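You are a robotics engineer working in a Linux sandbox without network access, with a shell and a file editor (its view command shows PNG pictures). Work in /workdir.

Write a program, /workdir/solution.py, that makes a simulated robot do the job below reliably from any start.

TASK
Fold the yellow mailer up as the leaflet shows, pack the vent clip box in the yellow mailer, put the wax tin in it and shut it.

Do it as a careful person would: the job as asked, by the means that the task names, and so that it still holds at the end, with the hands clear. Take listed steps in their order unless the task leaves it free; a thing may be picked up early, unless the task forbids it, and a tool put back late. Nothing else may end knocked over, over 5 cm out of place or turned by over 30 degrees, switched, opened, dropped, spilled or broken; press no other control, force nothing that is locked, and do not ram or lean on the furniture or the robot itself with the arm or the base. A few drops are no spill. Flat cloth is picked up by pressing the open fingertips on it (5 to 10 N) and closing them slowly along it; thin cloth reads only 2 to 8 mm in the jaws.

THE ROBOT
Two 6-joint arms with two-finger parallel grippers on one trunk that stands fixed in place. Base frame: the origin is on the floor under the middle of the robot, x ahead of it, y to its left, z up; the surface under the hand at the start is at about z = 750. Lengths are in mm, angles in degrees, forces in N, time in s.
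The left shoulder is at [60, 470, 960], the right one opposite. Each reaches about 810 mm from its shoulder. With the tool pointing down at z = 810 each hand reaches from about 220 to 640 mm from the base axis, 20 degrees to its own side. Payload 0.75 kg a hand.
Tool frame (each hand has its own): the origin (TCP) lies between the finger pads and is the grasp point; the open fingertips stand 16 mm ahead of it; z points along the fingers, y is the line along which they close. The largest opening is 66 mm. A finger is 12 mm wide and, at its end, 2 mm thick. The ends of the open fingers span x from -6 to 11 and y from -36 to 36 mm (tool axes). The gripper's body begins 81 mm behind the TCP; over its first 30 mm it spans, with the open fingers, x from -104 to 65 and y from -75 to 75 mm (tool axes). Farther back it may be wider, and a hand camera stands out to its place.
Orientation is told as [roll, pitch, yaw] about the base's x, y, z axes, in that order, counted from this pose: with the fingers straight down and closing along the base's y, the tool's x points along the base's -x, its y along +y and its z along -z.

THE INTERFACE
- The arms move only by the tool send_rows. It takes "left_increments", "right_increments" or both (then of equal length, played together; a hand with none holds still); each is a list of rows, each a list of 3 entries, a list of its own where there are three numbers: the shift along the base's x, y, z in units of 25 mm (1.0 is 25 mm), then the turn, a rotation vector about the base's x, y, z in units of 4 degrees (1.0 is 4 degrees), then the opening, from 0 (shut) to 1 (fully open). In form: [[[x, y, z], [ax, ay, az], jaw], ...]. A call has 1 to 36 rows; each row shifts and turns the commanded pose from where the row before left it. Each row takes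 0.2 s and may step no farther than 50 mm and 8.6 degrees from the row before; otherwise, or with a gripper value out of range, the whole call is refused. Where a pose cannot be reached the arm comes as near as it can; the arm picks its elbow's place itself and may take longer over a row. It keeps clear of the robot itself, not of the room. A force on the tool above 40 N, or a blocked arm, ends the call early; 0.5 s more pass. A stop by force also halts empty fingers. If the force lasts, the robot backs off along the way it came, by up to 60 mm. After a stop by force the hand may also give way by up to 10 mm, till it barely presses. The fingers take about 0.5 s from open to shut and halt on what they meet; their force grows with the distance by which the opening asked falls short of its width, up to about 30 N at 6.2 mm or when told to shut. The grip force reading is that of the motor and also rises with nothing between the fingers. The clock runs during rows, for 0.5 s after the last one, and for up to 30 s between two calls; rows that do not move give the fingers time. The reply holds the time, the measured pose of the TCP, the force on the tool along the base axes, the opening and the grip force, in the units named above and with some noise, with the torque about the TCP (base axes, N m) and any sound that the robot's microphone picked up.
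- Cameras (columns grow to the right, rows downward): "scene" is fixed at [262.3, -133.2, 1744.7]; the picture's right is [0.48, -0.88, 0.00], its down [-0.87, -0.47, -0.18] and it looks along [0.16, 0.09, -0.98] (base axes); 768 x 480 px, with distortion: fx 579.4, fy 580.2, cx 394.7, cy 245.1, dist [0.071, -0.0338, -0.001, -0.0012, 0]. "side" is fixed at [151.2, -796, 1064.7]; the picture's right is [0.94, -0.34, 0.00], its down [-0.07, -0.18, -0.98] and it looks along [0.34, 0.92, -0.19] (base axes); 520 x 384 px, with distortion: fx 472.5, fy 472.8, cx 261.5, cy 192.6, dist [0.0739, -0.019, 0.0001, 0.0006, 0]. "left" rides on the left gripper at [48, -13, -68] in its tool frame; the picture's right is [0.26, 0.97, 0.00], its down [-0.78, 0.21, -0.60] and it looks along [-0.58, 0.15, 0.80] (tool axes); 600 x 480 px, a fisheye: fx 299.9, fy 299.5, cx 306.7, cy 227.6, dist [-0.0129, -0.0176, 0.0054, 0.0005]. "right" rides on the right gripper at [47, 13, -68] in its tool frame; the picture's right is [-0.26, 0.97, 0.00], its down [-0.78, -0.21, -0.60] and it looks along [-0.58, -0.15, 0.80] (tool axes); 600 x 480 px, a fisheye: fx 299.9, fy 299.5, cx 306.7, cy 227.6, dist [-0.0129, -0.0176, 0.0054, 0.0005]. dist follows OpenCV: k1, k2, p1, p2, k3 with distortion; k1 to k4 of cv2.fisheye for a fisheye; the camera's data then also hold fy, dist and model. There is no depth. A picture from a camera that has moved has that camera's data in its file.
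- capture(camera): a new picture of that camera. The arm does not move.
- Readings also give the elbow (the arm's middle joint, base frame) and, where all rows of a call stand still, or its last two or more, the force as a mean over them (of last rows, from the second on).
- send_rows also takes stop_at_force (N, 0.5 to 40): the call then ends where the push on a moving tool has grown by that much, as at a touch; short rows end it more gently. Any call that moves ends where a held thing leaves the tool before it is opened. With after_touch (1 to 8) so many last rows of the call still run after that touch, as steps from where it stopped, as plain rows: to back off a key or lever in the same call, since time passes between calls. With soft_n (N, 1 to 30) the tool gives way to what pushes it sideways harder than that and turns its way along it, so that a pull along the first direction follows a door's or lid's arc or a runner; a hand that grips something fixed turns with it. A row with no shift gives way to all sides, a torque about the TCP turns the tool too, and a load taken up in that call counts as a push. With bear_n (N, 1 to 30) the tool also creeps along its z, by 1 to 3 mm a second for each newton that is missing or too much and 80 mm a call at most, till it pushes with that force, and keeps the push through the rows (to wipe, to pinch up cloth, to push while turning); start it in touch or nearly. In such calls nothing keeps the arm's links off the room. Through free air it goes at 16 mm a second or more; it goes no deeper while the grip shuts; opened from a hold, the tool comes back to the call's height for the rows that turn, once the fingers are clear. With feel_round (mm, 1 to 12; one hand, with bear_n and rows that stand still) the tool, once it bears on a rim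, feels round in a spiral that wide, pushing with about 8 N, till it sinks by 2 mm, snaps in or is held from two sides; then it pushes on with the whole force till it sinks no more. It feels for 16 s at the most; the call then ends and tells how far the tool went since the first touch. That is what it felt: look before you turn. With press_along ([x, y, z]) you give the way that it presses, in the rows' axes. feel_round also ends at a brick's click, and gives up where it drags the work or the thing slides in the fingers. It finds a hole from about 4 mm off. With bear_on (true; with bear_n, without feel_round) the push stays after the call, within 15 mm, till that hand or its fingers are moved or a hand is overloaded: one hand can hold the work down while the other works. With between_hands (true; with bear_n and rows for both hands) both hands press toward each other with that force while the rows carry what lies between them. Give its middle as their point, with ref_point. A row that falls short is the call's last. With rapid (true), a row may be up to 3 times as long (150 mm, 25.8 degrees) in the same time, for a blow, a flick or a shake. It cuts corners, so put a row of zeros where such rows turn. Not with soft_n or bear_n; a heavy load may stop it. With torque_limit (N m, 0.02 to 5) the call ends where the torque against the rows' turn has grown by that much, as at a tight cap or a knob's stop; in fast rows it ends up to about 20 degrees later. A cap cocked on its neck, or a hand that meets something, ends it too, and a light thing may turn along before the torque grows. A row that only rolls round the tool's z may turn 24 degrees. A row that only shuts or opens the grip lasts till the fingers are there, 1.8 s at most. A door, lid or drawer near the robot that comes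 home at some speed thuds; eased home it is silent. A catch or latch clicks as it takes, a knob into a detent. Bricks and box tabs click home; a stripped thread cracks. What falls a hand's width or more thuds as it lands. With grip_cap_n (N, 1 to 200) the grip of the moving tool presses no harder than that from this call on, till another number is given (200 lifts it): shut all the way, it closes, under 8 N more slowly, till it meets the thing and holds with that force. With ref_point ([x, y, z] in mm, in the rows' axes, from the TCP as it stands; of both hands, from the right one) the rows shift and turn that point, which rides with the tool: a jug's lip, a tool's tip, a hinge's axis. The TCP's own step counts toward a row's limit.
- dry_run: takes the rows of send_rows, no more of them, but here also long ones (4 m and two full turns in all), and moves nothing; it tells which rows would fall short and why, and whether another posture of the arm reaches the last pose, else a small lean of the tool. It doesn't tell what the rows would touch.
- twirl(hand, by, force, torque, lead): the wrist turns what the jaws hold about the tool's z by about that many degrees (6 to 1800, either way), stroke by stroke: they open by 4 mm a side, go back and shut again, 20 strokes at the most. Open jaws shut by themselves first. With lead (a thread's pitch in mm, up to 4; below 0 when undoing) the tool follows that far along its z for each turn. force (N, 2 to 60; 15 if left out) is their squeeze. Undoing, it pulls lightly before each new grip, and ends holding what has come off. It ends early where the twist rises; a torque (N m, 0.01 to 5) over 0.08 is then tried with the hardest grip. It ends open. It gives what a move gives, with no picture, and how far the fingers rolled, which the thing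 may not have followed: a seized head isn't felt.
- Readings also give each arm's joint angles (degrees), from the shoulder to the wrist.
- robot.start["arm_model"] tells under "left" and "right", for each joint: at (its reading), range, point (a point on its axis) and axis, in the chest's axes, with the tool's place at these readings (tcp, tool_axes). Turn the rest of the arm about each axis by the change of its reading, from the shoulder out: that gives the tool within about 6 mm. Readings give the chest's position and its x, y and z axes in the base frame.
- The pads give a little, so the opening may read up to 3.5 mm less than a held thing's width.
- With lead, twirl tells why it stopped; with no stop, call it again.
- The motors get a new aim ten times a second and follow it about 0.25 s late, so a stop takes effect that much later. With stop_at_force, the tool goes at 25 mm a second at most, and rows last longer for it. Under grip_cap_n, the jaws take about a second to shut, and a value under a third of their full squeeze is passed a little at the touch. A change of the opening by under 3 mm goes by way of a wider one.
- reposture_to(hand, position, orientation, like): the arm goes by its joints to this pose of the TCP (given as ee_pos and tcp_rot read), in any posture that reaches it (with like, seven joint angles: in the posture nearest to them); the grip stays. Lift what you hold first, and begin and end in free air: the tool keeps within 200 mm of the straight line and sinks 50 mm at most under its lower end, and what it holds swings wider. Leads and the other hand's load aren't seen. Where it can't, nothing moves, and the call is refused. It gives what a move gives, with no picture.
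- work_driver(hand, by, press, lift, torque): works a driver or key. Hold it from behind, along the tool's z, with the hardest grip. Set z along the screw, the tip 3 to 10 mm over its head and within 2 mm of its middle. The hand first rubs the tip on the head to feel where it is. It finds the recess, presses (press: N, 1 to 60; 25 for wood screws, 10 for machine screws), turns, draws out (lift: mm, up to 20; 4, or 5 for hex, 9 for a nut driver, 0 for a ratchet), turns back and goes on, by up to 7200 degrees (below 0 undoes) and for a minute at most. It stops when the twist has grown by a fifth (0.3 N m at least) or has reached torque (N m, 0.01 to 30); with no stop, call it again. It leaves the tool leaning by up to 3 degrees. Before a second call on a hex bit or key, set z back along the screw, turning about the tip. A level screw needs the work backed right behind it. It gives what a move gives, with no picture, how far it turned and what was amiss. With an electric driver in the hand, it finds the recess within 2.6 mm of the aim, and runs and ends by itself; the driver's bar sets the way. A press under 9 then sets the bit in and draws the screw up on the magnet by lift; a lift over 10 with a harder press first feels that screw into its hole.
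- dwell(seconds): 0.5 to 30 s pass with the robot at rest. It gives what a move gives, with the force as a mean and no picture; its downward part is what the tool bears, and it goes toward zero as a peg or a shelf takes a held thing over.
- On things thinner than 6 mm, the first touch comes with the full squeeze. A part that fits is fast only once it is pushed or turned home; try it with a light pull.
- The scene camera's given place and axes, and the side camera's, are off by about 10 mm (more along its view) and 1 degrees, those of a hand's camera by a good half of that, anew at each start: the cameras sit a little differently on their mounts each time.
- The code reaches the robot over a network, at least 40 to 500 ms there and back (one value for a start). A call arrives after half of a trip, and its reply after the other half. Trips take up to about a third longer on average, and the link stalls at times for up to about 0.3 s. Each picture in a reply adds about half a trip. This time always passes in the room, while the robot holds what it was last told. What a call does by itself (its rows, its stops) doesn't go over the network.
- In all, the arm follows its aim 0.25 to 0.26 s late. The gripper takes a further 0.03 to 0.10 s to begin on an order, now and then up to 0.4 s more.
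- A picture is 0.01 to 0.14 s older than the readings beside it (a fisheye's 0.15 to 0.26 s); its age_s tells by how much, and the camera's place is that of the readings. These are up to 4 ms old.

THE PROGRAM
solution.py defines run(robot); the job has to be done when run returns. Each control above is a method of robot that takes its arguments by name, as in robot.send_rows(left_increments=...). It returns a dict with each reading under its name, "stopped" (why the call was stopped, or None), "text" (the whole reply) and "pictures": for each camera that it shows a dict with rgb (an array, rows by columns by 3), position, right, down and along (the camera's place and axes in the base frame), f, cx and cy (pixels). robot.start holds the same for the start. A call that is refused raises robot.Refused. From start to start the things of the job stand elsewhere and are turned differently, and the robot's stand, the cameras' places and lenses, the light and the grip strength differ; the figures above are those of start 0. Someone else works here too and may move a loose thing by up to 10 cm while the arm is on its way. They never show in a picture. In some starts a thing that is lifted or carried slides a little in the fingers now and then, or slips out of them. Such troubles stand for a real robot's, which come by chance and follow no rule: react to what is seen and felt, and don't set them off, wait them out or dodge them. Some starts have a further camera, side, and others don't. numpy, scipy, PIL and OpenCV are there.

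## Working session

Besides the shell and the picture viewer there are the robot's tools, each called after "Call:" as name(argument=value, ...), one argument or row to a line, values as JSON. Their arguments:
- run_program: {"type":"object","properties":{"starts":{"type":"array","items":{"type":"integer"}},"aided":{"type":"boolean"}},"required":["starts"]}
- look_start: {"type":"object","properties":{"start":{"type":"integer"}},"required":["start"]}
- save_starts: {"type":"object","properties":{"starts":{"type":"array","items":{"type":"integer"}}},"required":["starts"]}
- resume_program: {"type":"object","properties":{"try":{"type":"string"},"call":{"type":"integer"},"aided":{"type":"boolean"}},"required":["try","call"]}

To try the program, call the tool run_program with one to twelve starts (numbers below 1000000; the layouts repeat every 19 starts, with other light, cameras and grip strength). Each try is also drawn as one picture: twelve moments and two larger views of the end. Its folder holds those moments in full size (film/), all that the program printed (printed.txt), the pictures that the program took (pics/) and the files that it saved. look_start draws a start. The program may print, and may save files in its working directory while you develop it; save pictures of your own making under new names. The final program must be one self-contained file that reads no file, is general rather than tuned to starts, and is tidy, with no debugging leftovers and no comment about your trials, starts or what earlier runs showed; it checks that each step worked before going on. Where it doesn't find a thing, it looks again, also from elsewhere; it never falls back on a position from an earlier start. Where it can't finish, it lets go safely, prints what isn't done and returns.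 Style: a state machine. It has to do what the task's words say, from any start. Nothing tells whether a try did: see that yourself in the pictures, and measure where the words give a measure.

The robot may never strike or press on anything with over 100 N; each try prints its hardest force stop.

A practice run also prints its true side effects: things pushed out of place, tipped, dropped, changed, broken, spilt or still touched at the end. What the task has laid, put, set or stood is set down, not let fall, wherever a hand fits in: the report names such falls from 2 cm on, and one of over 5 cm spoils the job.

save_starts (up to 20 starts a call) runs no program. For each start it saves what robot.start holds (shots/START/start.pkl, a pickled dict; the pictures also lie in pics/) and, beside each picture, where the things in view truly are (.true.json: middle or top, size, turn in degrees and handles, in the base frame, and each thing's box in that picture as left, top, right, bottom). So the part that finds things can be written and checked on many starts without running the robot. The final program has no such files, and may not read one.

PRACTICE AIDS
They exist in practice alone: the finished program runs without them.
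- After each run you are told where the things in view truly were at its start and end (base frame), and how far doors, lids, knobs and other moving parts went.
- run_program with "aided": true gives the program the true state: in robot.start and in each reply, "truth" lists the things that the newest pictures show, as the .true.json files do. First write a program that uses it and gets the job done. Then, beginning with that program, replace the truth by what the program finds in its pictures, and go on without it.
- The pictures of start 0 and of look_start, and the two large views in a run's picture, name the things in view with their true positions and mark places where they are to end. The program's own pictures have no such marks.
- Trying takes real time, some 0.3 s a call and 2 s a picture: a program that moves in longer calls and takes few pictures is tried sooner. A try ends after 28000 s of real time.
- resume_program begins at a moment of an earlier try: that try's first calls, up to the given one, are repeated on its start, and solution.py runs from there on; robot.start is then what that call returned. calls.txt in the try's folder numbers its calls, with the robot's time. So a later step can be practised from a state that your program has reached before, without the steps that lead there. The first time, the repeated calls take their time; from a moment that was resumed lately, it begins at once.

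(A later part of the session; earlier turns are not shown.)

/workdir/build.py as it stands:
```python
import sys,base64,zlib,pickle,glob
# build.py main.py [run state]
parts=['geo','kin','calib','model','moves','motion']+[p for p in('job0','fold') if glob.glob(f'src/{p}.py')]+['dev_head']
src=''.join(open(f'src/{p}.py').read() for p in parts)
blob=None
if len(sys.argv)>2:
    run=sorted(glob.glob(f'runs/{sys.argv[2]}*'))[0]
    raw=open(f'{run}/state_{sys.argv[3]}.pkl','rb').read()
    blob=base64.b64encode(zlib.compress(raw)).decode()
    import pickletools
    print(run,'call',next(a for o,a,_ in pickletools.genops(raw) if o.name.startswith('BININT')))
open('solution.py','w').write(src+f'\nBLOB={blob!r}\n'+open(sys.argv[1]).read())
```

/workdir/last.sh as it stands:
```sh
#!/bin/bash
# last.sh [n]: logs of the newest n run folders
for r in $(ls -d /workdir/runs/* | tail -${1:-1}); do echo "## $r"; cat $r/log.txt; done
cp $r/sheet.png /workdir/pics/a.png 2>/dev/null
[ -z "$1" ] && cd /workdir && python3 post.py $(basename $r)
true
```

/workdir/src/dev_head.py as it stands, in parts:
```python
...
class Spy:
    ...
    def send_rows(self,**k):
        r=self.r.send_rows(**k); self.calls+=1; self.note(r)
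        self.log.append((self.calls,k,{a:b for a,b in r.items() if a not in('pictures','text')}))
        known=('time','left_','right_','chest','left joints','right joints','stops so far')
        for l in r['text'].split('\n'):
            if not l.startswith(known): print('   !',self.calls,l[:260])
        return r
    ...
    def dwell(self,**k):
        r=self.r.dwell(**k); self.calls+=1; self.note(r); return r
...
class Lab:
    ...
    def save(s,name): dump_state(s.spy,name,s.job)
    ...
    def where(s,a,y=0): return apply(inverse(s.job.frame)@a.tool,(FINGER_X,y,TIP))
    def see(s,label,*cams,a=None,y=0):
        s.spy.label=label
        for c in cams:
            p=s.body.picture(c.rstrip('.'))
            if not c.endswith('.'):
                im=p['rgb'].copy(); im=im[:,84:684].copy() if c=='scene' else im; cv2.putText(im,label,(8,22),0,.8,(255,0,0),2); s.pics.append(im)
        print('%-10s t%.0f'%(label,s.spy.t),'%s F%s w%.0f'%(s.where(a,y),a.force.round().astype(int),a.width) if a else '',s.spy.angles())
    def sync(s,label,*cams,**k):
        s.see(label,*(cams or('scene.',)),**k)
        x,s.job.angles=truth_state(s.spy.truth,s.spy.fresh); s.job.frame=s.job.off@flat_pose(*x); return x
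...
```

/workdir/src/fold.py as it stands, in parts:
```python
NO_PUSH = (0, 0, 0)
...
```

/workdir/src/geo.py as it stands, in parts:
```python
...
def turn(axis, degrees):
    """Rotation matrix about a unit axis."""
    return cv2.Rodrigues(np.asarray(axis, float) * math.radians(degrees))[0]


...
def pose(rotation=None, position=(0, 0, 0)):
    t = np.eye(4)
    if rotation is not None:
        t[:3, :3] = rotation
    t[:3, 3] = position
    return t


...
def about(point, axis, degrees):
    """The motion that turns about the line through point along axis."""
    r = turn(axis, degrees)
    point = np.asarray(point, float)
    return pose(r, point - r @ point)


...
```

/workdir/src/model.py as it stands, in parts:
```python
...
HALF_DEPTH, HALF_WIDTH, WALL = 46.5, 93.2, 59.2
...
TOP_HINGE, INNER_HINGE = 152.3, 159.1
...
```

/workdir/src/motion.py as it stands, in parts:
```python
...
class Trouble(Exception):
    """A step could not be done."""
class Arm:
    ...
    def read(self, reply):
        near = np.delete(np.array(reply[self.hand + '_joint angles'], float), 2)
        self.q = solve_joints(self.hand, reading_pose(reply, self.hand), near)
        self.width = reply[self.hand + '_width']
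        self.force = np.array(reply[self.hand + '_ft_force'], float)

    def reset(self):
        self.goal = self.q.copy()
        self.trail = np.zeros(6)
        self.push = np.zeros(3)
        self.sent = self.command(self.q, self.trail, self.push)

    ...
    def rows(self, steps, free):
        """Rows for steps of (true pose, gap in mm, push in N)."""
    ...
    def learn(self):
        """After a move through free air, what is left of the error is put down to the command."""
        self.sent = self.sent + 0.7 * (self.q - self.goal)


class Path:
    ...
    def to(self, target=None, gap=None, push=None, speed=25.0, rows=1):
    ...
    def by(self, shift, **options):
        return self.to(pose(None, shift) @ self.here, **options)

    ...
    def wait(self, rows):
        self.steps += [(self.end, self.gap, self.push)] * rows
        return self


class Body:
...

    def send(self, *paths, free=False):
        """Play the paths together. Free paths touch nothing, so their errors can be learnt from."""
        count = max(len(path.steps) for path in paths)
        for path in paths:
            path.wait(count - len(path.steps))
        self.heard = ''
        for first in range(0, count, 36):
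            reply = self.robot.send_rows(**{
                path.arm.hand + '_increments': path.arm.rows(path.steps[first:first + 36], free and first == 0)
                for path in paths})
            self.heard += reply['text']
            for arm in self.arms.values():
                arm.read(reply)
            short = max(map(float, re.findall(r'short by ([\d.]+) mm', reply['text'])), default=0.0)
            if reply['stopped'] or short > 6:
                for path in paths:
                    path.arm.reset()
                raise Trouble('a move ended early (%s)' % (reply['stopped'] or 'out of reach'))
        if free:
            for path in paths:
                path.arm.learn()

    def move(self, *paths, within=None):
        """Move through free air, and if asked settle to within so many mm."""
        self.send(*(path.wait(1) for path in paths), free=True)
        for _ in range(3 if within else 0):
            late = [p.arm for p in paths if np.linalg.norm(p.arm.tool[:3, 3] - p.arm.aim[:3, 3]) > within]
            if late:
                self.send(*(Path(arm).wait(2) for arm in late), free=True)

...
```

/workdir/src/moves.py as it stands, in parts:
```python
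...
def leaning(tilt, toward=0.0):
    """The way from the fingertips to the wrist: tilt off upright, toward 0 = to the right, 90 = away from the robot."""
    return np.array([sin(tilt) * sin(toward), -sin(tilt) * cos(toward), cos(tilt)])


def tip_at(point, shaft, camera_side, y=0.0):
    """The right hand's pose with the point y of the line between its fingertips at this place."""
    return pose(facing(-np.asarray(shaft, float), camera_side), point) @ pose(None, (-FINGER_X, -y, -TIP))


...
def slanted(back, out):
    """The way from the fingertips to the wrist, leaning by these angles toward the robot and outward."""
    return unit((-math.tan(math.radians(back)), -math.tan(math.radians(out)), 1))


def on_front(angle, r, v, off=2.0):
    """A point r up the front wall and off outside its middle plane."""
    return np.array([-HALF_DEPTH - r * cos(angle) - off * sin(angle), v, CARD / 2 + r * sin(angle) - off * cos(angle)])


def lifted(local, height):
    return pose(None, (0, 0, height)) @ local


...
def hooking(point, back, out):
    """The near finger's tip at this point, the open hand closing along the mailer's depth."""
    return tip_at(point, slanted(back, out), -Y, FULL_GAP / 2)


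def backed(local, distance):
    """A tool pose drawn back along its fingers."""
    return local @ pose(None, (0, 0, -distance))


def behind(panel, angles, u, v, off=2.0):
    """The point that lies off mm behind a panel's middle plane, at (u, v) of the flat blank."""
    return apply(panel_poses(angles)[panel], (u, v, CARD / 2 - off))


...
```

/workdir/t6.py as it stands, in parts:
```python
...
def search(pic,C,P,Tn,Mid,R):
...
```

```bash
cd /workdir; cat >> src/fold.py <<'EOF'

    def pinch_front(self, arm):
        body, path, angle = self.body, self.path, self.angles['front']
        pinch = tip_at(on_front(angle, 30, -35, 0), turn(Y, angle - 90) @ leaning(18, 0), -Y)
        body.move(path(arm).to(backed(pinch, 70), gap=30).to(backed(pinch, 35), speed=15), within=1.5)
        body.move(path(arm).to(pinch, speed=10))
        body.send(path(arm).to(gap=0, rows=3).wait(2))
        return pinch

    def roll_side(self, arm, holder):
        body, path = self.body, self.path
        pinch = self.pinch_front(holder)
        self.see('pinched', holder.hand, a=holder)
        under = tip_at((-16, -204, 9), slanted(-5, 48), -X)
        body.move(path(arm).to(pose(None, (0, -50, 50)) @ under, gap=0).to(pose(None, (0, -30, 0)) @ under),
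                  path(holder).to(lifted(about((HALF_DEPTH, 0, 0), Y, 22) @ pinch, 12), speed=6))
        self.see('tipped', arm.hand, 'side', a=arm)
        body.move(path(arm).to(under, speed=8))
        body.send(path(holder).to(pinch, speed=6).to(push=(0, 0, -7), rows=2).wait(1))
        self.see('under', arm.hand, 'side', a=arm)
        roll = path(arm)
        for outer, inner, tilt, back, gap in ((20, 4, 48, -5, 0), (35, 8, 48, -5, 0), (52, 14, 46, -5, 10), (70, 24, 40, -5, 35), (88, 35, 32, -3, 54),
                                              (90, 45, 24, 0, 54), (90, 60, 14, 7, 46), (90, 75, 6, 13, 31), (90, 90, 0, 15, 9)):
            angles = {'right outer': outer, 'right top': inner, 'right inner': inner}
            point = behind('right inner', angles, -12, -INNER_HINGE - 42, 2.5)
            roll.to(tip_at(point, slanted(back, tilt), -X, gap / 2 + 0.7), gap=gap, speed=7)
            if inner in (14, 35, 60, 75, 90):
                body.send(roll.wait(1)); self.see('%d %d' % (outer, inner), arm.hand, a=arm, y=-arm.side*gap/2); roll = path(arm)
EOF
cat > exp18.py <<'EOF'
def main(lab,body,L,R):
    job=lab.job; path=job.path; lab.sync('start','left.')
    body.move(path(L).by((0,-40,40)), path(R).by((0,0,30),push=NO_PUSH,speed=8).by((-40,20,90)))
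    job.roll_side(L,R)
    lab.sync('rolled','side','scene')
    lab.save('roll1')
EOF
python3 build.py exp18.py 027 ears
```

```text
runs/027_start14 call 126
```

Call:
resume_program(
  try="027_start14",
  call=126,
  aided=true,
)

```text
start 14: the program ran to its end; ended at 340 s after 25 calls; force stops 0; side effects: mailer front is still touched; mailer left side is still touched; mailer left inner is still touched; picture: runs/029_start14/film.png
truly, at the start (base frame, mm): yellow mailer middle [370.0, 50.0, 751.0], turned -90.0 degrees; vent clip box middle [470.0, 282.0, 758.0], turned 16.0 degrees; yellow mailer inside top [374.0, 50.0, 753.0], turned -90.0 degrees; wax tin middle [354.0, -222.0, 758.0], turned -72.0 degrees; yellow mailer left inner wall middle [370.0, 238.0, 751.0], turned to -0.0 degrees (shut 90.0, open 0.0); yellow mailer left wall top middle [370.0, 206.0, 751.0], turned to -0.0 degrees (shut 90.0, open 0.0); yellow mailer left outer wall middle [370.0, 173.0, 751.0], turned to -0.0 degrees (shut 90.0, open 0.0); yellow mailer left front ear middle [296.0, 160.0, 751.0], turned to -0.0 degrees (shut 90.0, open 0.0); yellow mailer left back ear middle [445.0, 160.0, 751.0], turned to 0.0 degrees (shut 90.0, open 0.0); yellow mailer right front ear middle [296.0, -60.0, 751.0], turned to -0.0 degrees (shut 90.0, open 0.0); yellow mailer right outer wall middle [370.0, -73.0, 751.0], turned to -0.0 degrees (shut 90.0, open 0.0); yellow mailer right wall top middle [370.0, -106.0, 751.0], turned to -0.0 degrees (shut 90.0, open 0.0); pivot cap middle [315.0, 415.0, 756.0], turned -90.0 degrees; yellow mailer right inner wall middle [370.0, -138.0, 751.0], turned to -0.0 degrees (shut 90.0, open 0.0); yellow mailer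 front wall middle [294.0, 50.0, 751.0], turned to 0.0 degrees (shut 90.0, open 0.0); yellow mailer left lid wing middle [520.0, 153.0, 751.0], turned to 0.0 degrees (shut 90.0, open 0.0)
truly, at the end (base frame, mm): yellow mailer middle [351.0, 0.0, 751.0], turned -92.0 degrees; vent clip box middle [470.0, 282.0, 758.0], turned 16.0 degrees; yellow mailer inside top [355.0, 0.0, 753.0], turned -92.0 degrees; wax tin middle [352.0, -244.0, 758.0], turned -63.0 degrees; yellow mailer left front ear middle [317.0, 92.0, 784.0], turned to 89.0 degrees (shut 90.0, open 0.0); yellow mailer left inner wall middle [354.0, 79.0, 783.0], turned to 69.0 degrees (shut 90.0, open 0.0); yellow mailer left outer wall middle [354.0, 94.0, 781.0], turned to 89.1 degrees (shut 90.0, open 0.0); yellow mailer left wall top middle [354.0, 91.0, 810.0], turned to 93.3 degrees (shut 90.0, open 0.0); yellow mailer front wall middle [295.0, 2.0, 779.0], turned to 70.5 degrees (shut 90.0, open 0.0); yellow mailer left back ear middle [392.0, 89.0, 785.0], turned to 89.0 degrees (shut 90.0, open 0.0); yellow mailer right front ear middle [311.0, -90.0, 784.0], turned to 84.6 degrees (shut 90.0, open 0.0); yellow mailer back wall middle [408.0, -1.0, 779.0], turned to 69.4 degrees (shut 90.0, open 0.0); yellow mailer right back ear middle [385.0, -92.0, 785.0], turned to 84.9 degrees (shut 90.0, open 0.0); yellow mailer left lid wing middle [437.0, 101.0, 849.0], turned to 1.2 degrees (shut 90.0, open 0.0); yellow mailer right outer wall middle [347.0, -122.0, 752.0], turned to 0.6 degrees (shut 90.0, open 0.0); yellow mailer right wall top middle [346.0, -155.0, 752.0], turned to -0.3 degrees (shut 90.0, open 0.0)
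truly, parts that move: yellow mailer left inner wall turns from 90 (shut) to 0 (open) degrees: -0 at the start, -0 to 69 on the way, 69 at the end; yellow mailer left wall top turns from 90 (shut) to 0 (open) degrees: -0 at the start, -0.3 to 93.4 on the way, 93.3 at the end; yellow mailer left outer wall turns from 90 (shut) to 0 (open) degrees: -0 at the start, -0 to 96.7 on the way, 89.1 at the end; yellow mailer left front ear turns from 90 (shut) to 0 (open) degrees: -0 at the start, -0 to 109.7 on the way, 89 at the end; yellow mailer left back ear turns from 90 (shut) to 0 (open) degrees: 0 at the start, 0 to 109 on the way, 89 at the end; yellow mailer right front ear turns from 90 (shut) to 0 (open) degrees: -0 at the start, -0 to 84.6 on the way, 84.6 at the end; yellow mailer right outer wall turns from 90 (shut) to 0 (open) degrees: -0 at the start, -0 to 0.6 on the way, 0.6 at the end; yellow mailer right wall top turns from 90 (shut) to 0 (open) degrees: -0 at the start, -1.1 to -0 on the way, -0.3 at the end
```

```bash
cd /workdir; ./last.sh
```

```text
## /workdir/runs/029_start14
start      t0  M[347.8   6.5  -0.3] F? 72 B? 71 LFE 87 LBE 86 RFE 85 RBE 85
pinched    t308 [-54.1 -34.6  30.7] F[-3 -6  3] w2 M[349.7   3.8  -0.5] F 72 B 70 LFE 87 LBE 86 RFE 85 RBE 85
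tipped     t314 [-18.2 231.9   8.7] F[-5  2  5] w0 M[347.9   3.7  -0.7  24.    0.3  29.5] F 65 B 70 LFE 87 LBE 86 RFE 85 RBE 85
under      t321 [-16.1 205.4   7.7] F[-4  3  4] w0 M[350.    1.7  -1.2] F 71 B 70 LFE 87 LBE 86 LO 6 LT 3 LI 3 RFE 85 RBE 85
52 14      t326 [-11.5 141.6  94.5] F[ 0  0 -7] w10 M[350.9   0.7  -1.9] F 71 B 70 LFE 87 LBE 86 LO 55 LT 8 LI 8 RFE 85 RBE 85
88 35      t330 [-10.5  54.6  86.1] F[-7  8  4] w54 M[351.1   0.7  -1.9] F 71 B 70 LFE 110 LBE 109 LO 97 LT 31 LI 13 RFE 85 RBE 85
90 60      t333 [-10.1  47.2  47.3] F[-5  8  4] w46 M[350.9   0.7  -2. ] F 71 B 70 LFE 100 LBE 99 LO 94 LT 92 LI 22 RFE 85 RBE 85
90 75      t336 [-12.   59.7  30.1] F[-4  5  4] w31 M[350.8   0.6  -1.9] F 71 B 69 LFE 94 LBE 92 LO 91 LT 92 LI 57 RFE 85 RBE 85
90 90      t338 [-11.7  74.2  27.5] F[-5  5 11] w19 M[351.    0.5  -1.9] F 70 B 69 LFE 89 LBE 89 LO 89 LT 93 LI 69 RFE 85 RBE 85
rolled     t338  M[351.    0.5  -1.9] F 70 B 69 LFE 89 LBE 89 LO 89 LT 93 LI 69 RFE 85 RBE 85
== state roll1 call 151
  ~133 pinched r: f+-front 0@2/21  
  ~136 tipped l: f--left inner 3@2/5; f+-left inner 4@2/5  
```

View /workdir/pics/a.png

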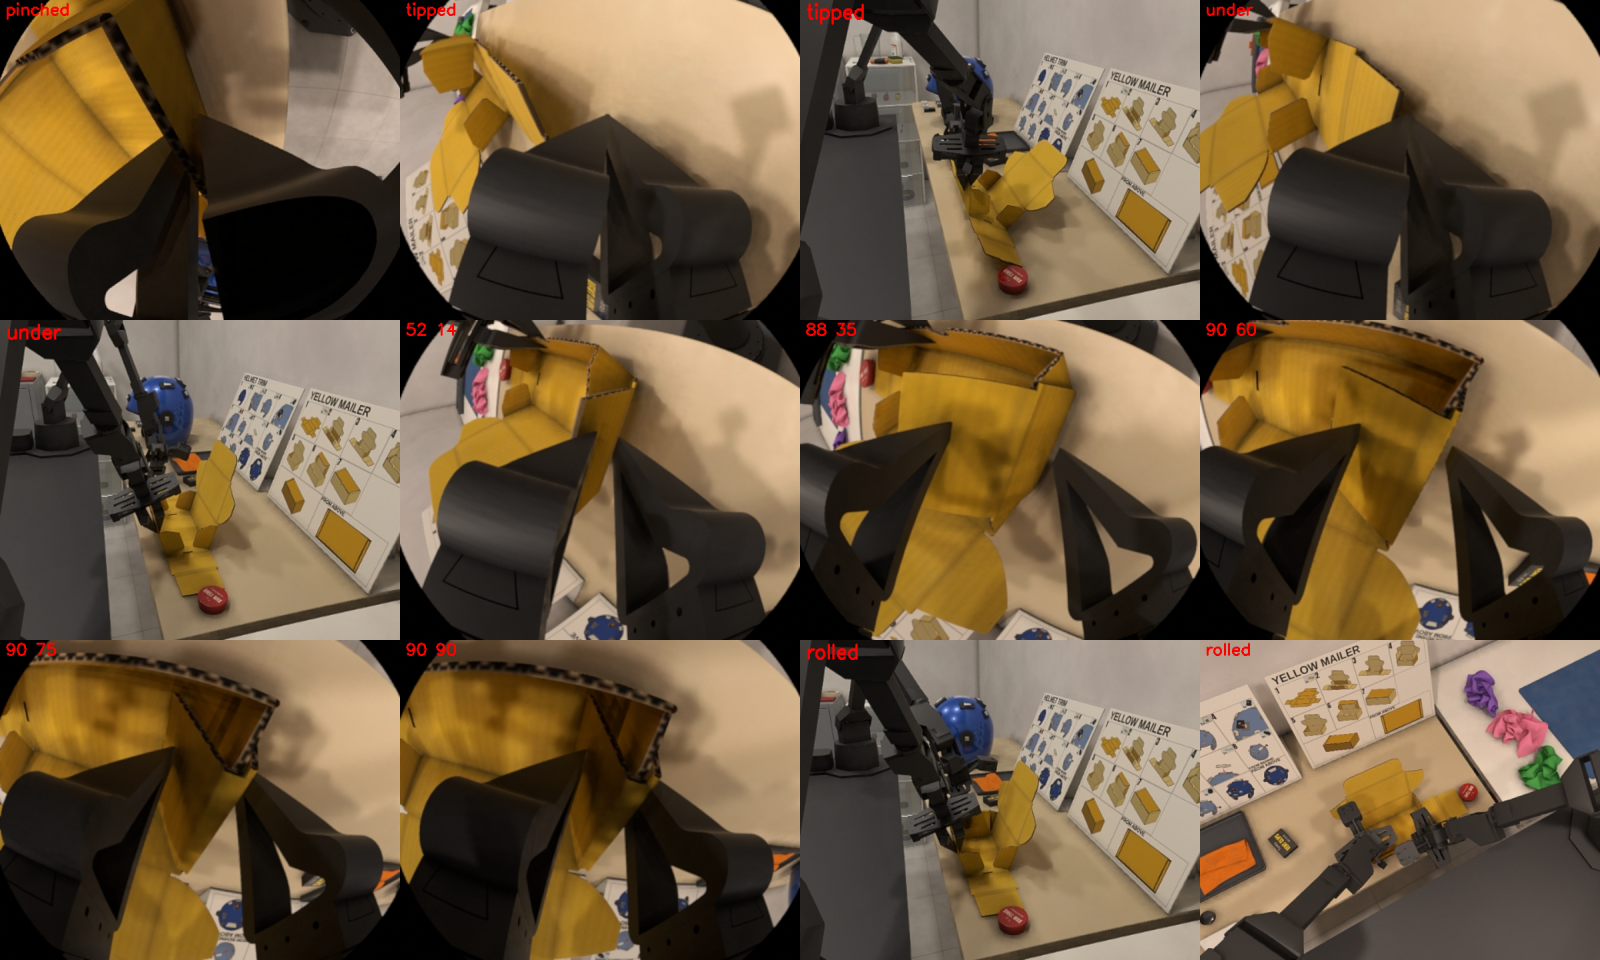

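```bash
cd /workdir; cat > exp19.py <<'EOF'
def main(lab,body,L,R):
    job=lab.job; path=job.path; lab.see('start','left','right',a=L,y=-9)
    body.send(path(L).to(gap=0).wait(5)); lab.see('shut','left',a=L,y=-L.width/2)
    body.send(path(L).to(gap=34).wait(2)); lab.see('open','left',a=L,y=-L.width/2)
    T=lambda z,g,v=-88:tip_at((-8,v,z),slanted(12,0),-X,0)
    body.send(path(L).to(T(15,34,-82),speed=4).wait(2)); lab.see('low','left',a=L,y=-L.width/2)
    body.send(path(L).to(T(15,34,-90),gap=4,rows=6).wait(4)); lab.see('shut','left','right',a=L,y=-L.width/2)
    body.send(path(L).to(gap=30).wait(2)); lab.see('open','left',a=L,y=-L.width/2)
EOF
python3 build.py exp19.py 029 roll1
```

```text
runs/029_start14 call 151
```

Call:
resume_program(
  try="029_start14",
  call=151,
  aided=true,
)

```text
start 14: the program ran to its end; ended at 355 s after 13 calls; force stops 0; side effects: mailer front is still touched; mailer left inner is still touched; picture: runs/030_start14/film.png
truly, at the start (base frame, mm): yellow mailer middle [370.0, 50.0, 751.0], turned -90.0 degrees; vent clip box middle [470.0, 282.0, 758.0], turned 16.0 degrees; yellow mailer inside top [374.0, 50.0, 753.0], turned -90.0 degrees; wax tin middle [354.0, -222.0, 758.0], turned -72.0 degrees; yellow mailer left inner wall middle [370.0, 238.0, 751.0], turned to -0.0 degrees (shut 90.0, open 0.0); yellow mailer left wall top middle [370.0, 206.0, 751.0], turned to -0.0 degrees (shut 90.0, open 0.0); yellow mailer left outer wall middle [370.0, 173.0, 751.0], turned to -0.0 degrees (shut 90.0, open 0.0); yellow mailer left front ear middle [296.0, 160.0, 751.0], turned to -0.0 degrees (shut 90.0, open 0.0); yellow mailer left back ear middle [445.0, 160.0, 751.0], turned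 to 0.0 degrees (shut 90.0, open 0.0); yellow mailer right front ear middle [296.0, -60.0, 751.0], turned to -0.0 degrees (shut 90.0, open 0.0); yellow mailer right outer wall middle [370.0, -73.0, 751.0], turned to -0.0 degrees (shut 90.0, open 0.0); yellow mailer right wall top middle [370.0, -106.0, 751.0], turned to -0.0 degrees (shut 90.0, open 0.0); pivot cap middle [315.0, 415.0, 756.0], turned -90.0 degrees; yellow mailer right inner wall middle [370.0, -138.0, 751.0], turned to -0.0 degrees (shut 90.0, open 0.0); yellow mailer front wall middle [294.0, 50.0, 751.0], turned to 0.0 degrees (shut 90.0, open 0.0); yellow mailer left lid wing middle [520.0, 153.0, 751.0], turned to 0.0 degrees (shut 90.0, open 0.0)
truly, at the end (base frame, mm): yellow mailer middle [352.0, -1.0, 752.0], turned -93.0 degrees; vent clip box middle [470.0, 282.0, 758.0], turned 16.0 degrees; yellow mailer inside top [356.0, -1.0, 753.0], turned -93.0 degrees; wax tin middle [352.0, -246.0, 758.0], turned -61.0 degrees; yellow mailer left outer wall middle [357.0, 93.0, 781.0], turned to 88.6 degrees (shut 90.0, open 0.0); yellow mailer left inner wall middle [356.0, 80.0, 785.0], turned to 96.7 degrees (shut 90.0, open 0.0); yellow mailer left wall top middle [357.0, 90.0, 812.0], turned to 69.8 degrees (shut 90.0, open 0.0); yellow mailer left front ear middle [320.0, 91.0, 784.0], turned to 88.8 degrees (shut 90.0, open 0.0); yellow mailer front wall middle [296.0, 2.0, 779.0], turned to 70.9 degrees (shut 90.0, open 0.0); yellow mailer left back ear middle [394.0, 87.0, 785.0], turned to 88.8 degrees (shut 90.0, open 0.0); yellow mailer right front ear middle [311.0, -91.0, 784.0], turned to 84.6 degrees (shut 90.0, open 0.0); yellow mailer back wall middle [409.0, -4.0, 779.0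], turned to 69.5 degrees (shut 90.0, open 0.0); yellow mailer left lid wing middle [439.0, 98.0, 849.0], turned to 1.2 degrees (shut 90.0, open 0.0); yellow mailer right back ear middle [385.0, -94.0, 785.0], turned to 84.9 degrees (shut 90.0, open 0.0); yellow mailer right outer wall middle [346.0, -124.0, 752.0], turned to 0.6 degrees (shut 90.0, open 0.0); yellow mailer right wall top middle [345.0, -157.0, 752.0], turned to -0.3 degrees (shut 90.0, open 0.0)
truly, parts that move: yellow mailer left inner wall turns from 90 (shut) to 0 (open) degrees: -0 at the start, -0 to 111.1 on the way, 96.7 at the end; yellow mailer left wall top turns from 90 (shut) to 0 (open) degrees: -0 at the start, -0.3 to 93.1 on the way, 69.8 at the end; yellow mailer left outer wall turns from 90 (shut) to 0 (open) degrees: -0 at the start, -0 to 96.6 on the way, 88.6 at the end; yellow mailer left front ear turns from 90 (shut) to 0 (open) degrees: -0 at the start, -0 to 109.7 on the way, 88.8 at the end; yellow mailer left back ear turns from 90 (shut) to 0 (open) degrees: 0 at the start, 0 to 108.8 on the way, 88.8 at the end; yellow mailer right front ear turns from 90 (shut) to 0 (open) degrees: -0 at the start, -0 to 84.6 on the way, 84.6 at the end; yellow mailer right outer wall turns from 90 (shut) to 0 (open) degrees: -0 at the start, -0 to 0.6 on the way, 0.6 at the end; yellow mailer right wall top turns from 90 (shut) to 0 (open) degrees: -0 at the start, -1.1 to -0 on the way, -0.3 at the end
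```

```bash
cd /workdir; ./last.sh
```

```text
## /workdir/runs/030_start14
start      t0 [-17.   75.3  27.6] F[-5  5 11] w19 M[350.8   0.4  -2.1] F 71 B 70 LFE 89 LBE 89 LO 90 LT 93 LI 69 RFE 85 RBE 85
shut       t342 [-16.4  74.3  28.4] F[-5  6 13] w19 M[350.8   0.4  -2.1] F 71 B 70 LFE 89 LBE 89 LO 90 LT 92 LI 69 RFE 85 RBE 85
open       t345 [-16.6  69.5  22.7] F[-1  0  4] w34 M[351.    0.3  -2. ] F 71 B 70 LFE 89 LBE 89 LO 88 LT 92 LI 67 RFE 85 RBE 85
low        t348 [-9.3 61.  17.1] F[-5  7  2] w34 M[350.9   0.5  -2. ] F 71 B 70 LFE 89 LBE 89 LO 88 LT 90 LI 63 RFE 85 RBE 85
shut       t352 [-5.7 83.8 17.7] F[ 4 -9 -5] w8 M[352.4  -1.1  -2.7] F 71 B 70 LFE 89 LBE 89 LO 90 LT 69 LI 111 RFE 85 RBE 85
open       t355 [-5.9 72.3 18.1] F[  6 -10  -5] w30 M[352.4  -1.1  -2.7] F 71 B 70 LFE 89 LBE 89 LO 89 LT 70 LI 97 RFE 85 RBE 85
```

View /workdir/pics/a.png

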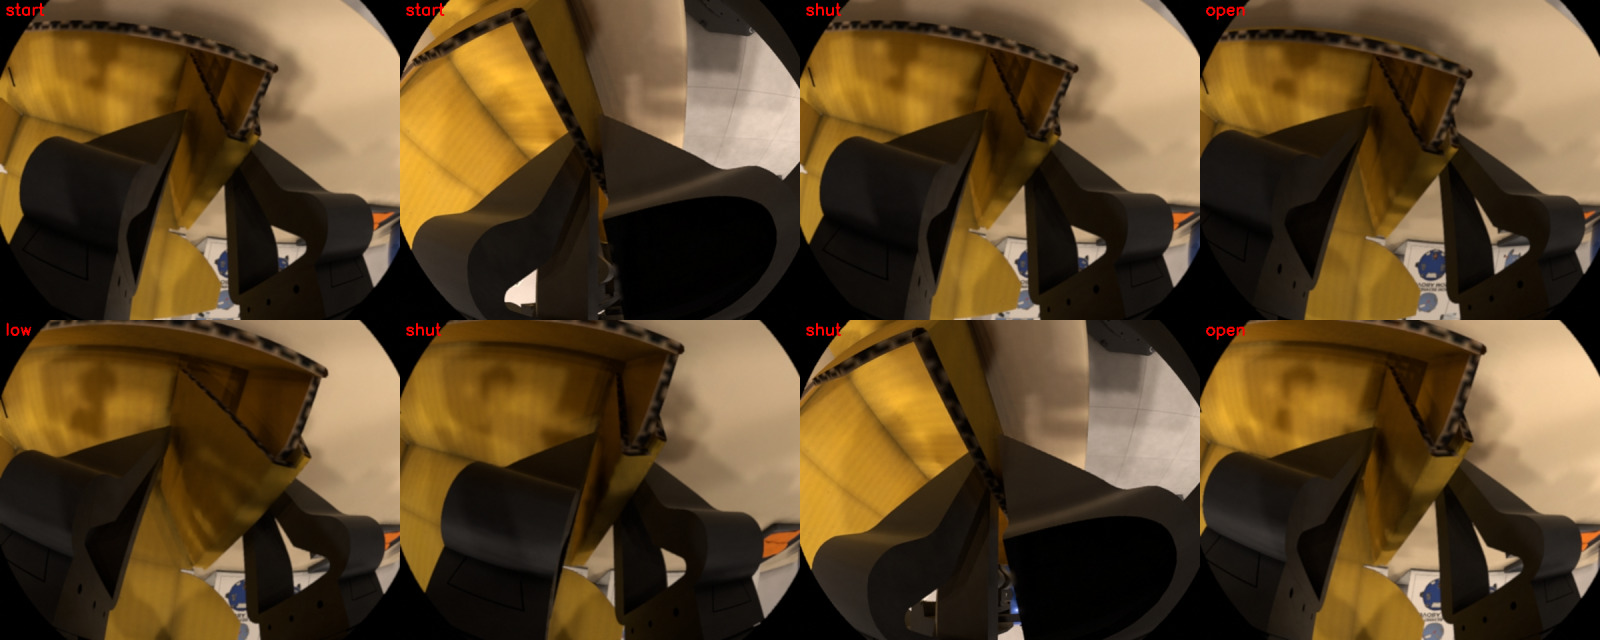

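```bash
cd /workdir; python3 - <<'EOF'
import re
s=open('src/motion.py').read()
s=s.replace("""        self.force = np.array(""","""        self.grip = reply[self.hand + '_grasp_force']
        self.force = np.array(""")
open('src/motion.py','w').write(s)
s=open('src/dev_head.py').read()
s=s.replace("""'%s F%s w%.0f'%(s.where(a,y),a.force.round().astype(int),a.width)""","""'%s F%s w%.1f g%.0f'%(s.where(a,y),a.force.round().astype(int),a.width,getattr(a,'grip',0))""")
open('src/dev_head.py','w').write(s)
EOF
cat > exp19.py <<'EOF'
def main(lab,body,L,R):
    job=lab.job; path=job.path; lab.sync('start','left.',a=L,y=-9)
    body.send(path(L).to(gap=40).wait(1))
    T=lambda z,v=-88:tip_at((-8,v,z),slanted(12,0),-X,0)
    body.send(path(L).to(T(16,-80),speed=4).wait(2)); lab.see('low','left.',a=L,y=-L.width/2)
    body.send(path(L).to(T(22,-89),gap=12,rows=8).wait(2)); lab.see('12','left',a=L)
    body.send(path(L).to(T(22,-89),gap=8.5,rows=1).wait(3)); lab.see('8.5','left',a=L)
    for z,f in((19,5),(16,10),(13,15),(10,20)):
        body.send(path(L).to(T(z,-89),push=(0,0,-f),rows=3).wait(1)); lab.see('down%d'%z,'left',a=L)
    body.send(path(L).to(T(16,-89),push=NO_PUSH,gap=30,rows=6).wait(2)); lab.see('open','left',a=L)
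EOF
python3 build.py exp19.py 029 roll1
```

```text
runs/029_start14 call 151
```

Call:
resume_program(
  try="029_start14",
  call=151,
  aided=true,
)

```text
start 14: the program ran to its end; ended at 350 s after 9 calls; force stops 0; side effects: mailer front is still touched; picture: runs/031_start14/film.png
truly, at the start (base frame, mm): yellow mailer middle [370.0, 50.0, 751.0], turned -90.0 degrees; vent clip box middle [470.0, 282.0, 758.0], turned 16.0 degrees; yellow mailer inside top [374.0, 50.0, 753.0], turned -90.0 degrees; wax tin middle [354.0, -222.0, 758.0], turned -72.0 degrees; yellow mailer left inner wall middle [370.0, 238.0, 751.0], turned to -0.0 degrees (shut 90.0, open 0.0); yellow mailer left wall top middle [370.0, 206.0, 751.0], turned to -0.0 degrees (shut 90.0, open 0.0); yellow mailer left outer wall middle [370.0, 173.0, 751.0], turned to -0.0 degrees (shut 90.0, open 0.0); yellow mailer left front ear middle [296.0, 160.0, 751.0], turned to -0.0 degrees (shut 90.0, open 0.0); yellow mailer left back ear middle [445.0, 160.0, 751.0], turned to 0.0 degrees (shut 90.0, open 0.0); yellow mailer right front ear middle [296.0, -60.0, 751.0], turned to -0.0 degrees (shut 90.0, open 0.0); yellow mailer right outer wall middle [370.0, -73.0, 751.0], turned to -0.0 degrees (shut 90.0, open 0.0); yellow mailer right wall top middle [370.0, -106.0, 751.0], turned to -0.0 degrees (shut 90.0, open 0.0); pivot cap middle [315.0, 415.0, 756.0], turned -90.0 degrees; yellow mailer right inner wall middle [370.0, -138.0, 751.0], turned to -0.0 degrees (shut 90.0, open 0.0); yellow mailer front wall middle [294.0, 50.0, 751.0], turned to 0.0 degrees (shut 90.0, open 0.0); yellow mailer left lid wing middle [520.0, 153.0, 751.0], turned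 to 0.0 degrees (shut 90.0, open 0.0)
truly, at the end (base frame, mm): yellow mailer middle [352.0, 0.0, 752.0], turned -92.0 degrees; vent clip box middle [470.0, 282.0, 758.0], turned 16.0 degrees; yellow mailer inside top [356.0, 0.0, 753.0], turned -92.0 degrees; wax tin middle [352.0, -245.0, 758.0], turned -62.0 degrees; yellow mailer left inner wall middle [355.0, 86.0, 783.0], turned to 99.8 degrees (shut 90.0, open 0.0); yellow mailer left outer wall middle [355.0, 93.0, 781.0], turned to 89.3 degrees (shut 90.0, open 0.0); yellow mailer left wall top middle [355.0, 90.0, 811.0], turned to 79.4 degrees (shut 90.0, open 0.0); yellow mailer left front ear middle [319.0, 91.0, 784.0], turned to 89.1 degrees (shut 90.0, open 0.0); yellow mailer front wall middle [296.0, 2.0, 779.0], turned to 71.8 degrees (shut 90.0, open 0.0); yellow mailer left back ear middle [393.0, 88.0, 785.0], turned to 89.1 degrees (shut 90.0, open 0.0); yellow mailer right front ear middle [312.0, -90.0, 784.0], turned to 84.6 degrees (shut 90.0, open 0.0); yellow mailer left lid wing middle [437.0, 100.0, 849.0], turned to 1.2 degrees (shut 90.0, open 0.0); yellow mailer back wall middle [408.0, -2.0, 779.0], turned to 69.6 degrees (shut 90.0, open 0.0); yellow mailer right back ear middle [385.0, -93.0, 785.0], turned to 84.9 degrees (shut 90.0, open 0.0); yellow mailer right outer wall middle [347.0, -123.0, 752.0], turned to 0.4 degrees (shut 90.0, open 0.0); yellow mailer lid middle [434.0, -3.0, 849.0], turned to 0.7 degrees (shut 90.0, open 0.0)
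truly, parts that move: yellow mailer left inner wall turns from 90 (shut) to 0 (open) degrees: -0 at the start, -0 to 100.6 on the way, 99.8 at the end; yellow mailer left wall top turns from 90 (shut) to 0 (open) degrees: -0 at the start, -0 to 93 on the way, 79.4 at the end; yellow mailer left outer wall turns from 90 (shut) to 0 (open) degrees: -0 at the start, -0 to 89.6 on the way, 89.3 at the end; yellow mailer left front ear turns from 90 (shut) to 0 (open) degrees: -0 at the start, -0 to 89.3 on the way, 89.1 at the end; yellow mailer left back ear turns from 90 (shut) to 0 (open) degrees: 0 at the start, 0 to 89.3 on the way, 89.1 at the end; yellow mailer right front ear turns from 90 (shut) to 0 (open) degrees: -0 at the start, -0 to 84.6 on the way, 84.6 at the end; yellow mailer right outer wall turns from 90 (shut) to 0 (open) degrees: -0 at the start, -0 to 0.6 on the way, 0.4 at the end; yellow mailer right wall top turns from 90 (shut) to 0 (open) degrees: -0 at the start, -0.3 to -0 on the way, -0.3 at the end
```

```bash
cd /workdir; ./last.sh
```

```text
## /workdir/runs/031_start14
start      t0 [-17.   75.3  27.6] F[-5  5 11] w19.2 g0 M[350.8   0.4  -2.1] F 71 B 70 LFE 89 LBE 89 LO 90 LT 93 LI 69 RFE 85 RBE 85
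low        t344 [-8.7 57.2 18.8] F[-5  8  2] w40.2 g0 M[350.9   0.5  -2. ] F 71 B 70 LFE 89 LBE 89 LO 88 LT 89 LI 59 RFE 85 RBE 85
   ! 156 stopped in row 10 (left hand): the held thing left the tool; the commanded pose is now the measured one
TROUBLE a move ended early (stopped in row 10 (left hand): the held thing left the tool; the commanded pose is now the measured one)
trouble    t347  M[351.6  -0.2  -2.3] F 72 B 70 LFE 89 LBE 89 LO 89 LT 79 LI 100 RFE 85 RBE 85
```

```bash
cd /workdir; python3 - <<'EOF'
s=open('src/motion.py').read()
old=s[s.index("    def send(self, *paths, free=False):"):s.index("    def move(self")]
new='''    def send(self, *paths, free=False):
        """Play the paths together. Free paths touch nothing, so their errors can be learnt from."""
        count = max(len(path.steps) for path in paths)
        for path in paths:
            path.wait(count - len(path.steps))
        self.heard = ''
        first = 0
        while first < count:
            reply = self.robot.send_rows(**{
                path.arm.hand + '_increments': path.arm.rows(path.steps[first:first + 36], free and first == 0)
                for path in paths})
            self.heard += reply['text']
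            for arm in self.arms.values():
                arm.read(reply)
            short = max(map(float, re.findall(r'short by ([\\d.]+) mm', reply['text'])), default=0.0)
            if reply['stopped'] or short > 6:
                for path in paths:
                    path.arm.reset()
                if 'left the tool' not in (reply['stopped'] or ''):
                    raise Trouble('a move ended early (%s)' % (reply['stopped'] or 'out of reach'))
                first += int(re.search(r'row (\\d+)', reply['stopped']).group(1))
            else:
                first += 36
        if free:
            for path in paths:
                path.arm.learn()

'''
open('src/motion.py','w').write(s.replace(old,new))
EOF
cat > exp19.py <<'EOF'
def main(lab,body,L,R):
    job=lab.job; path=job.path; lab.sync('start','left.',a=L,y=-9)
    body.send(path(L).to(gap=40).wait(1))
    T=lambda z,v=-88:tip_at((-8,v,z),slanted(12,0),-X,0)
    body.send(path(L).to(T(16,-80),speed=4).wait(2)); lab.see('low','left.',a=L,y=-L.width/2)
    body.send(path(L).to(T(22,-89),gap=12,rows=8).wait(2)); lab.see('12','left',a=L)
    body.send(path(L).to(T(22,-89),gap=6,rows=1).wait(3)); lab.see('6','left',a=L)
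    for z,f in((19,8),(16,16)):
        body.send(path(L).to(T(z,-89),push=(0,0,-f),rows=3).wait(1)); lab.see('down%d'%z,'left.',a=L)
    body.send(path(L).to(T(20,-89),push=NO_PUSH,gap=30,rows=6).wait(2)); lab.see('open','left',a=L)
    P=lambda z:tip_at((0,-87,z),leaning(8,0),-Y,0)
    body.move(path(L).to(T(75,-89),speed=12).to(P(72),gap=35),within=1.5)
    for f in(4,8,14,22):
        body.send(path(L).to(P(62),push=(0,0,-f),speed=3,rows=2).wait(1)); lab.see('press%d'%f,'left' if f in(4,22) else 'left.',a=L)
    body.move(path(L).to(P(90),push=NO_PUSH,speed=8)); lab.sync('off','left','right','side'); lab.save('roll2')
EOF
python3 build.py exp19.py 029 roll1
```

```text
runs/029_start14 call 151
```

Call:
resume_program(
  try="029_start14",
  call=151,
  aided=true,
)

```text
start 14: the program ran to its end; ended at 380 s after 29 calls; force stops 0; side effects: mailer front is still touched; picture: runs/032_start14/film.png
truly, at the start (base frame, mm): yellow mailer middle [370.0, 50.0, 751.0], turned -90.0 degrees; vent clip box middle [470.0, 282.0, 758.0], turned 16.0 degrees; yellow mailer inside top [374.0, 50.0, 753.0], turned -90.0 degrees; wax tin middle [354.0, -222.0, 758.0], turned -72.0 degrees; yellow mailer left inner wall middle [370.0, 238.0, 751.0], turned to -0.0 degrees (shut 90.0, open 0.0); yellow mailer left wall top middle [370.0, 206.0, 751.0], turned to -0.0 degrees (shut 90.0, open 0.0); yellow mailer left outer wall middle [370.0, 173.0, 751.0], turned to -0.0 degrees (shut 90.0, open 0.0); yellow mailer left front ear middle [296.0, 160.0, 751.0], turned to -0.0 degrees (shut 90.0, open 0.0); yellow mailer left back ear middle [445.0, 160.0, 751.0], turned to 0.0 degrees (shut 90.0, open 0.0); yellow mailer right front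 ear middle [296.0, -60.0, 751.0], turned to -0.0 degrees (shut 90.0, open 0.0); yellow mailer right outer wall middle [370.0, -73.0, 751.0], turned to -0.0 degrees (shut 90.0, open 0.0); yellow mailer right wall top middle [370.0, -106.0, 751.0], turned to -0.0 degrees (shut 90.0, open 0.0); pivot cap middle [315.0, 415.0, 756.0], turned -90.0 degrees; yellow mailer right inner wall middle [370.0, -138.0, 751.0], turned to -0.0 degrees (shut 90.0, open 0.0); yellow mailer front wall middle [294.0, 50.0, 751.0], turned to 0.0 degrees (shut 90.0, open 0.0); yellow mailer left lid wing middle [520.0, 153.0, 751.0], turned to 0.0 degrees (shut 90.0, open 0.0)
truly, at the end (base frame, mm): yellow mailer middle [350.0, 2.0, 752.0], turned -91.0 degrees; vent clip box middle [470.0, 282.0, 758.0], turned 16.0 degrees; yellow mailer inside top [354.0, 2.0, 753.0], turned -91.0 degrees; wax tin middle [352.0, -245.0, 758.0], turned -62.0 degrees; yellow mailer front wall middle [295.0, 3.0, 780.0], turned to 72.0 degrees (shut 90.0, open 0.0); yellow mailer left wall top middle [352.0, 93.0, 811.0], turned to 89.5 degrees (shut 90.0, open 0.0); yellow mailer right front ear middle [313.0, -89.0, 785.0], turned to 84.6 degrees (shut 90.0, open 0.0); yellow mailer left inner wall middle [352.0, 89.0, 782.0], turned to 89.8 degrees (shut 90.0, open 0.0); yellow mailer left outer wall middle [352.0, 96.0, 781.0], turned to 89.2 degrees (shut 90.0, open 0.0); yellow mailer left back ear middle [389.0, 92.0, 785.0], turned to 89.1 degrees (shut 90.0, open 0.0); yellow mailer left lid wing middle [434.0, 104.0, 849.0], turned to 1.2 degrees (shut 90.0, open 0.0); yellow mailer left front ear middle [316.0, 93.0, 784.0], turned to 89.1 degrees (shut 90.0, open 0.0); yellow mailer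 right back ear middle [386.0, -90.0, 785.0], turned to 84.8 degrees (shut 90.0, open 0.0); yellow mailer lid middle [433.0, 1.0, 849.0], turned to 0.6 degrees (shut 90.0, open 0.0); yellow mailer right outer wall middle [348.0, -121.0, 752.0], turned to 0.3 degrees (shut 90.0, open 0.0); yellow mailer back wall middle [407.0, 1.0, 780.0], turned to 69.6 degrees (shut 90.0, open 0.0)
truly, parts that move: yellow mailer left inner wall turns from 90 (shut) to 0 (open) degrees: -0 at the start, -0 to 100.9 on the way, 89.8 at the end; yellow mailer left wall top turns from 90 (shut) to 0 (open) degrees: -0 at the start, -0 to 93 on the way, 89.5 at the end; yellow mailer left outer wall turns from 90 (shut) to 0 (open) degrees: -0 at the start, -0 to 90.3 on the way, 89.2 at the end; yellow mailer left front ear turns from 90 (shut) to 0 (open) degrees: -0 at the start, -0 to 90.8 on the way, 89.1 at the end; yellow mailer left back ear turns from 90 (shut) to 0 (open) degrees: 0 at the start, 0 to 89.9 on the way, 89.1 at the end; yellow mailer right front ear turns from 90 (shut) to 0 (open) degrees: -0 at the start, -0 to 84.6 on the way, 84.6 at the end; yellow mailer right outer wall turns from 90 (shut) to 0 (open) degrees: -0 at the start, -0 to 0.6 on the way, 0.3 at the end; yellow mailer right wall top turns from 90 (shut) to 0 (open) degrees: -0 at the start, -0.3 to -0 on the way, -0.3 at the end
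```

```bash
cd /workdir; ./last.sh
```

```text
## /workdir/runs/032_start14
start      t0 [-17.   75.3  27.6] F[-5  5 11] w19.2 g0 M[350.8   0.4  -2.1] F 71 B 70 LFE 89 LBE 89 LO 90 LT 93 LI 69 RFE 85 RBE 85
low        t344 [-8.6 57.1 18.6] F[-5  8  2] w40.2 g0 M[350.9   0.5  -2. ] F 71 B 70 LFE 89 LBE 89 LO 88 LT 89 LI 59 RFE 85 RBE 85
   ! 156 stopped in row 10 (left hand): the held thing left the tool; the commanded pose is now the measured one
12         t347 [-7.1 89.  21.2] F[-2  4  0] w12.5 g0 M[351.8  -0.2  -2.4] F 72 B 70 LFE 89 LBE 89 LO 89 LT 79 LI 100 RFE 85 RBE 85
6          t350 [-7.1 88.8 21.5] F[ 6 -9  0] w8.4 g21 M[351.5   0.   -2.2] F 72 B 70 LFE 89 LBE 89 LO 90 LT 80 LI 101 RFE 85 RBE 85
down19     t352 [-7.3 88.5 21.1] F[-2  4 20] w8.4 g21 M[351.6  -0.1  -2.1] F 72 B 70 LFE 90 LBE 90 LO 90 LT 80 LI 101 RFE 85 RBE 85
   ! 162 heard: click
down16     t355 [-7.2 88.3 20.3] F[-1  6 28] w8.4 g21 M[351.7  -0.2  -2. ] F 72 B 70 LFE 90 LBE 90 LO 90 LT 85 LI 95 RFE 85 RBE 85
open       t358 [-11.8  92.4  15.5] F[ 2 -5 -5] w30.4 g0 M[350.6   1.3  -1.4] F 72 B 70 LFE 89 LBE 89 LO 89 LT 87 LI 93 RFE 85 RBE 85
press4     t369 [-1.4 85.9 63.1] F[ 0 -2 14] w33.8 g0 M[350.8   1.   -1.2] F 72 B 70 LFE 91 LBE 90 LO 90 LT 87 LI 93 RFE 85 RBE 85
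press8     t371 [-1.4 85.7 63. ] F[ 0  0 15] w33.8 g0 M[350.8   0.9  -1.2] F 72 B 70 LFE 91 LBE 90 LO 90 LT 87 LI 93 RFE 85 RBE 85
press14    t373 [-1.4 85.8 62.9] F[ 3 -4 21] w34.3 g0 M[350.8   0.9  -1.2] F 72 B 70 LFE 90 LBE 89 LO 90 LT 87 LI 92 RFE 85 RBE 85
press22    t375 [-1.4 86.  62.7] F[ 3 -4 29] w34.3 g0 M[350.8   1.   -1.2] F 72 B 70 LFE 89 LBE 89 LO 90 LT 89 LI 90 RFE 85 RBE 85
off        t378  M[350.3   2.   -1. ] F 72 B 70 LFE 89 LBE 89 LO 89 LT 90 LI 90 RFE 85 RBE 85
== state roll2 call 180
  ~166 open l: rail-other d405 4@10/23  
```

View /workdir/pics/a.png

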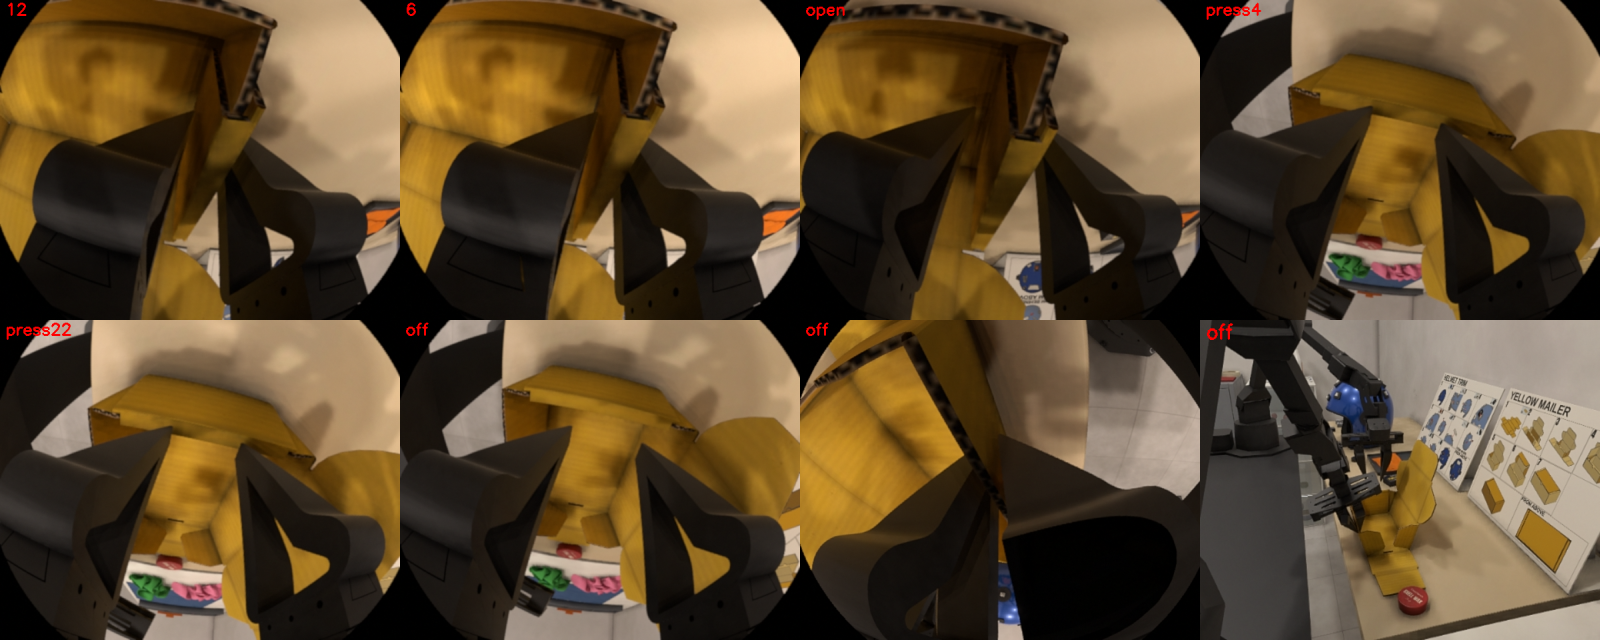

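```bash
cd /workdir; cat > exp20.py <<'EOF'
def main(lab,body,L,R):
    job=lab.job; path=job.path; lab.sync('start','left.')
    P=lambda z:tip_at((0,-87,z),leaning(20,0),-Y,0)
    body.move(path(L).to(P(70),gap=35),within=1.5)
    body.send(path(R).to(gap=20,push=NO_PUSH,rows=3), path(L).to(P(62),push=(0,0,-8),speed=3,rows=2).wait(1))
    body.move(path(R).by((0,0,50),speed=12).to(hooking((-85,-30,100),15,15),gap=66).to(hooking((-80,-30,45),15,15)))
    lab.see('ready','left',a=R,y=33)
    for a,f in((80,2),(90,4),(94,8)):
        body.send(path(R).to(hooking(on_front(a,48,-30),15,15),push=(f,0,0),speed=4).wait(3)); lab.see('at %d'%a,'left',a=R,y=33)
    body.move(path(R).to(hooking((-75,-30,45),15,15),push=NO_PUSH,speed=6)); lab.see('free','left')
    lab.spy.dwell(seconds=3); lab.see('free','left.')
EOF
python3 build.py exp20.py 032 roll2
```

```text
runs/032_start14 call 180
```

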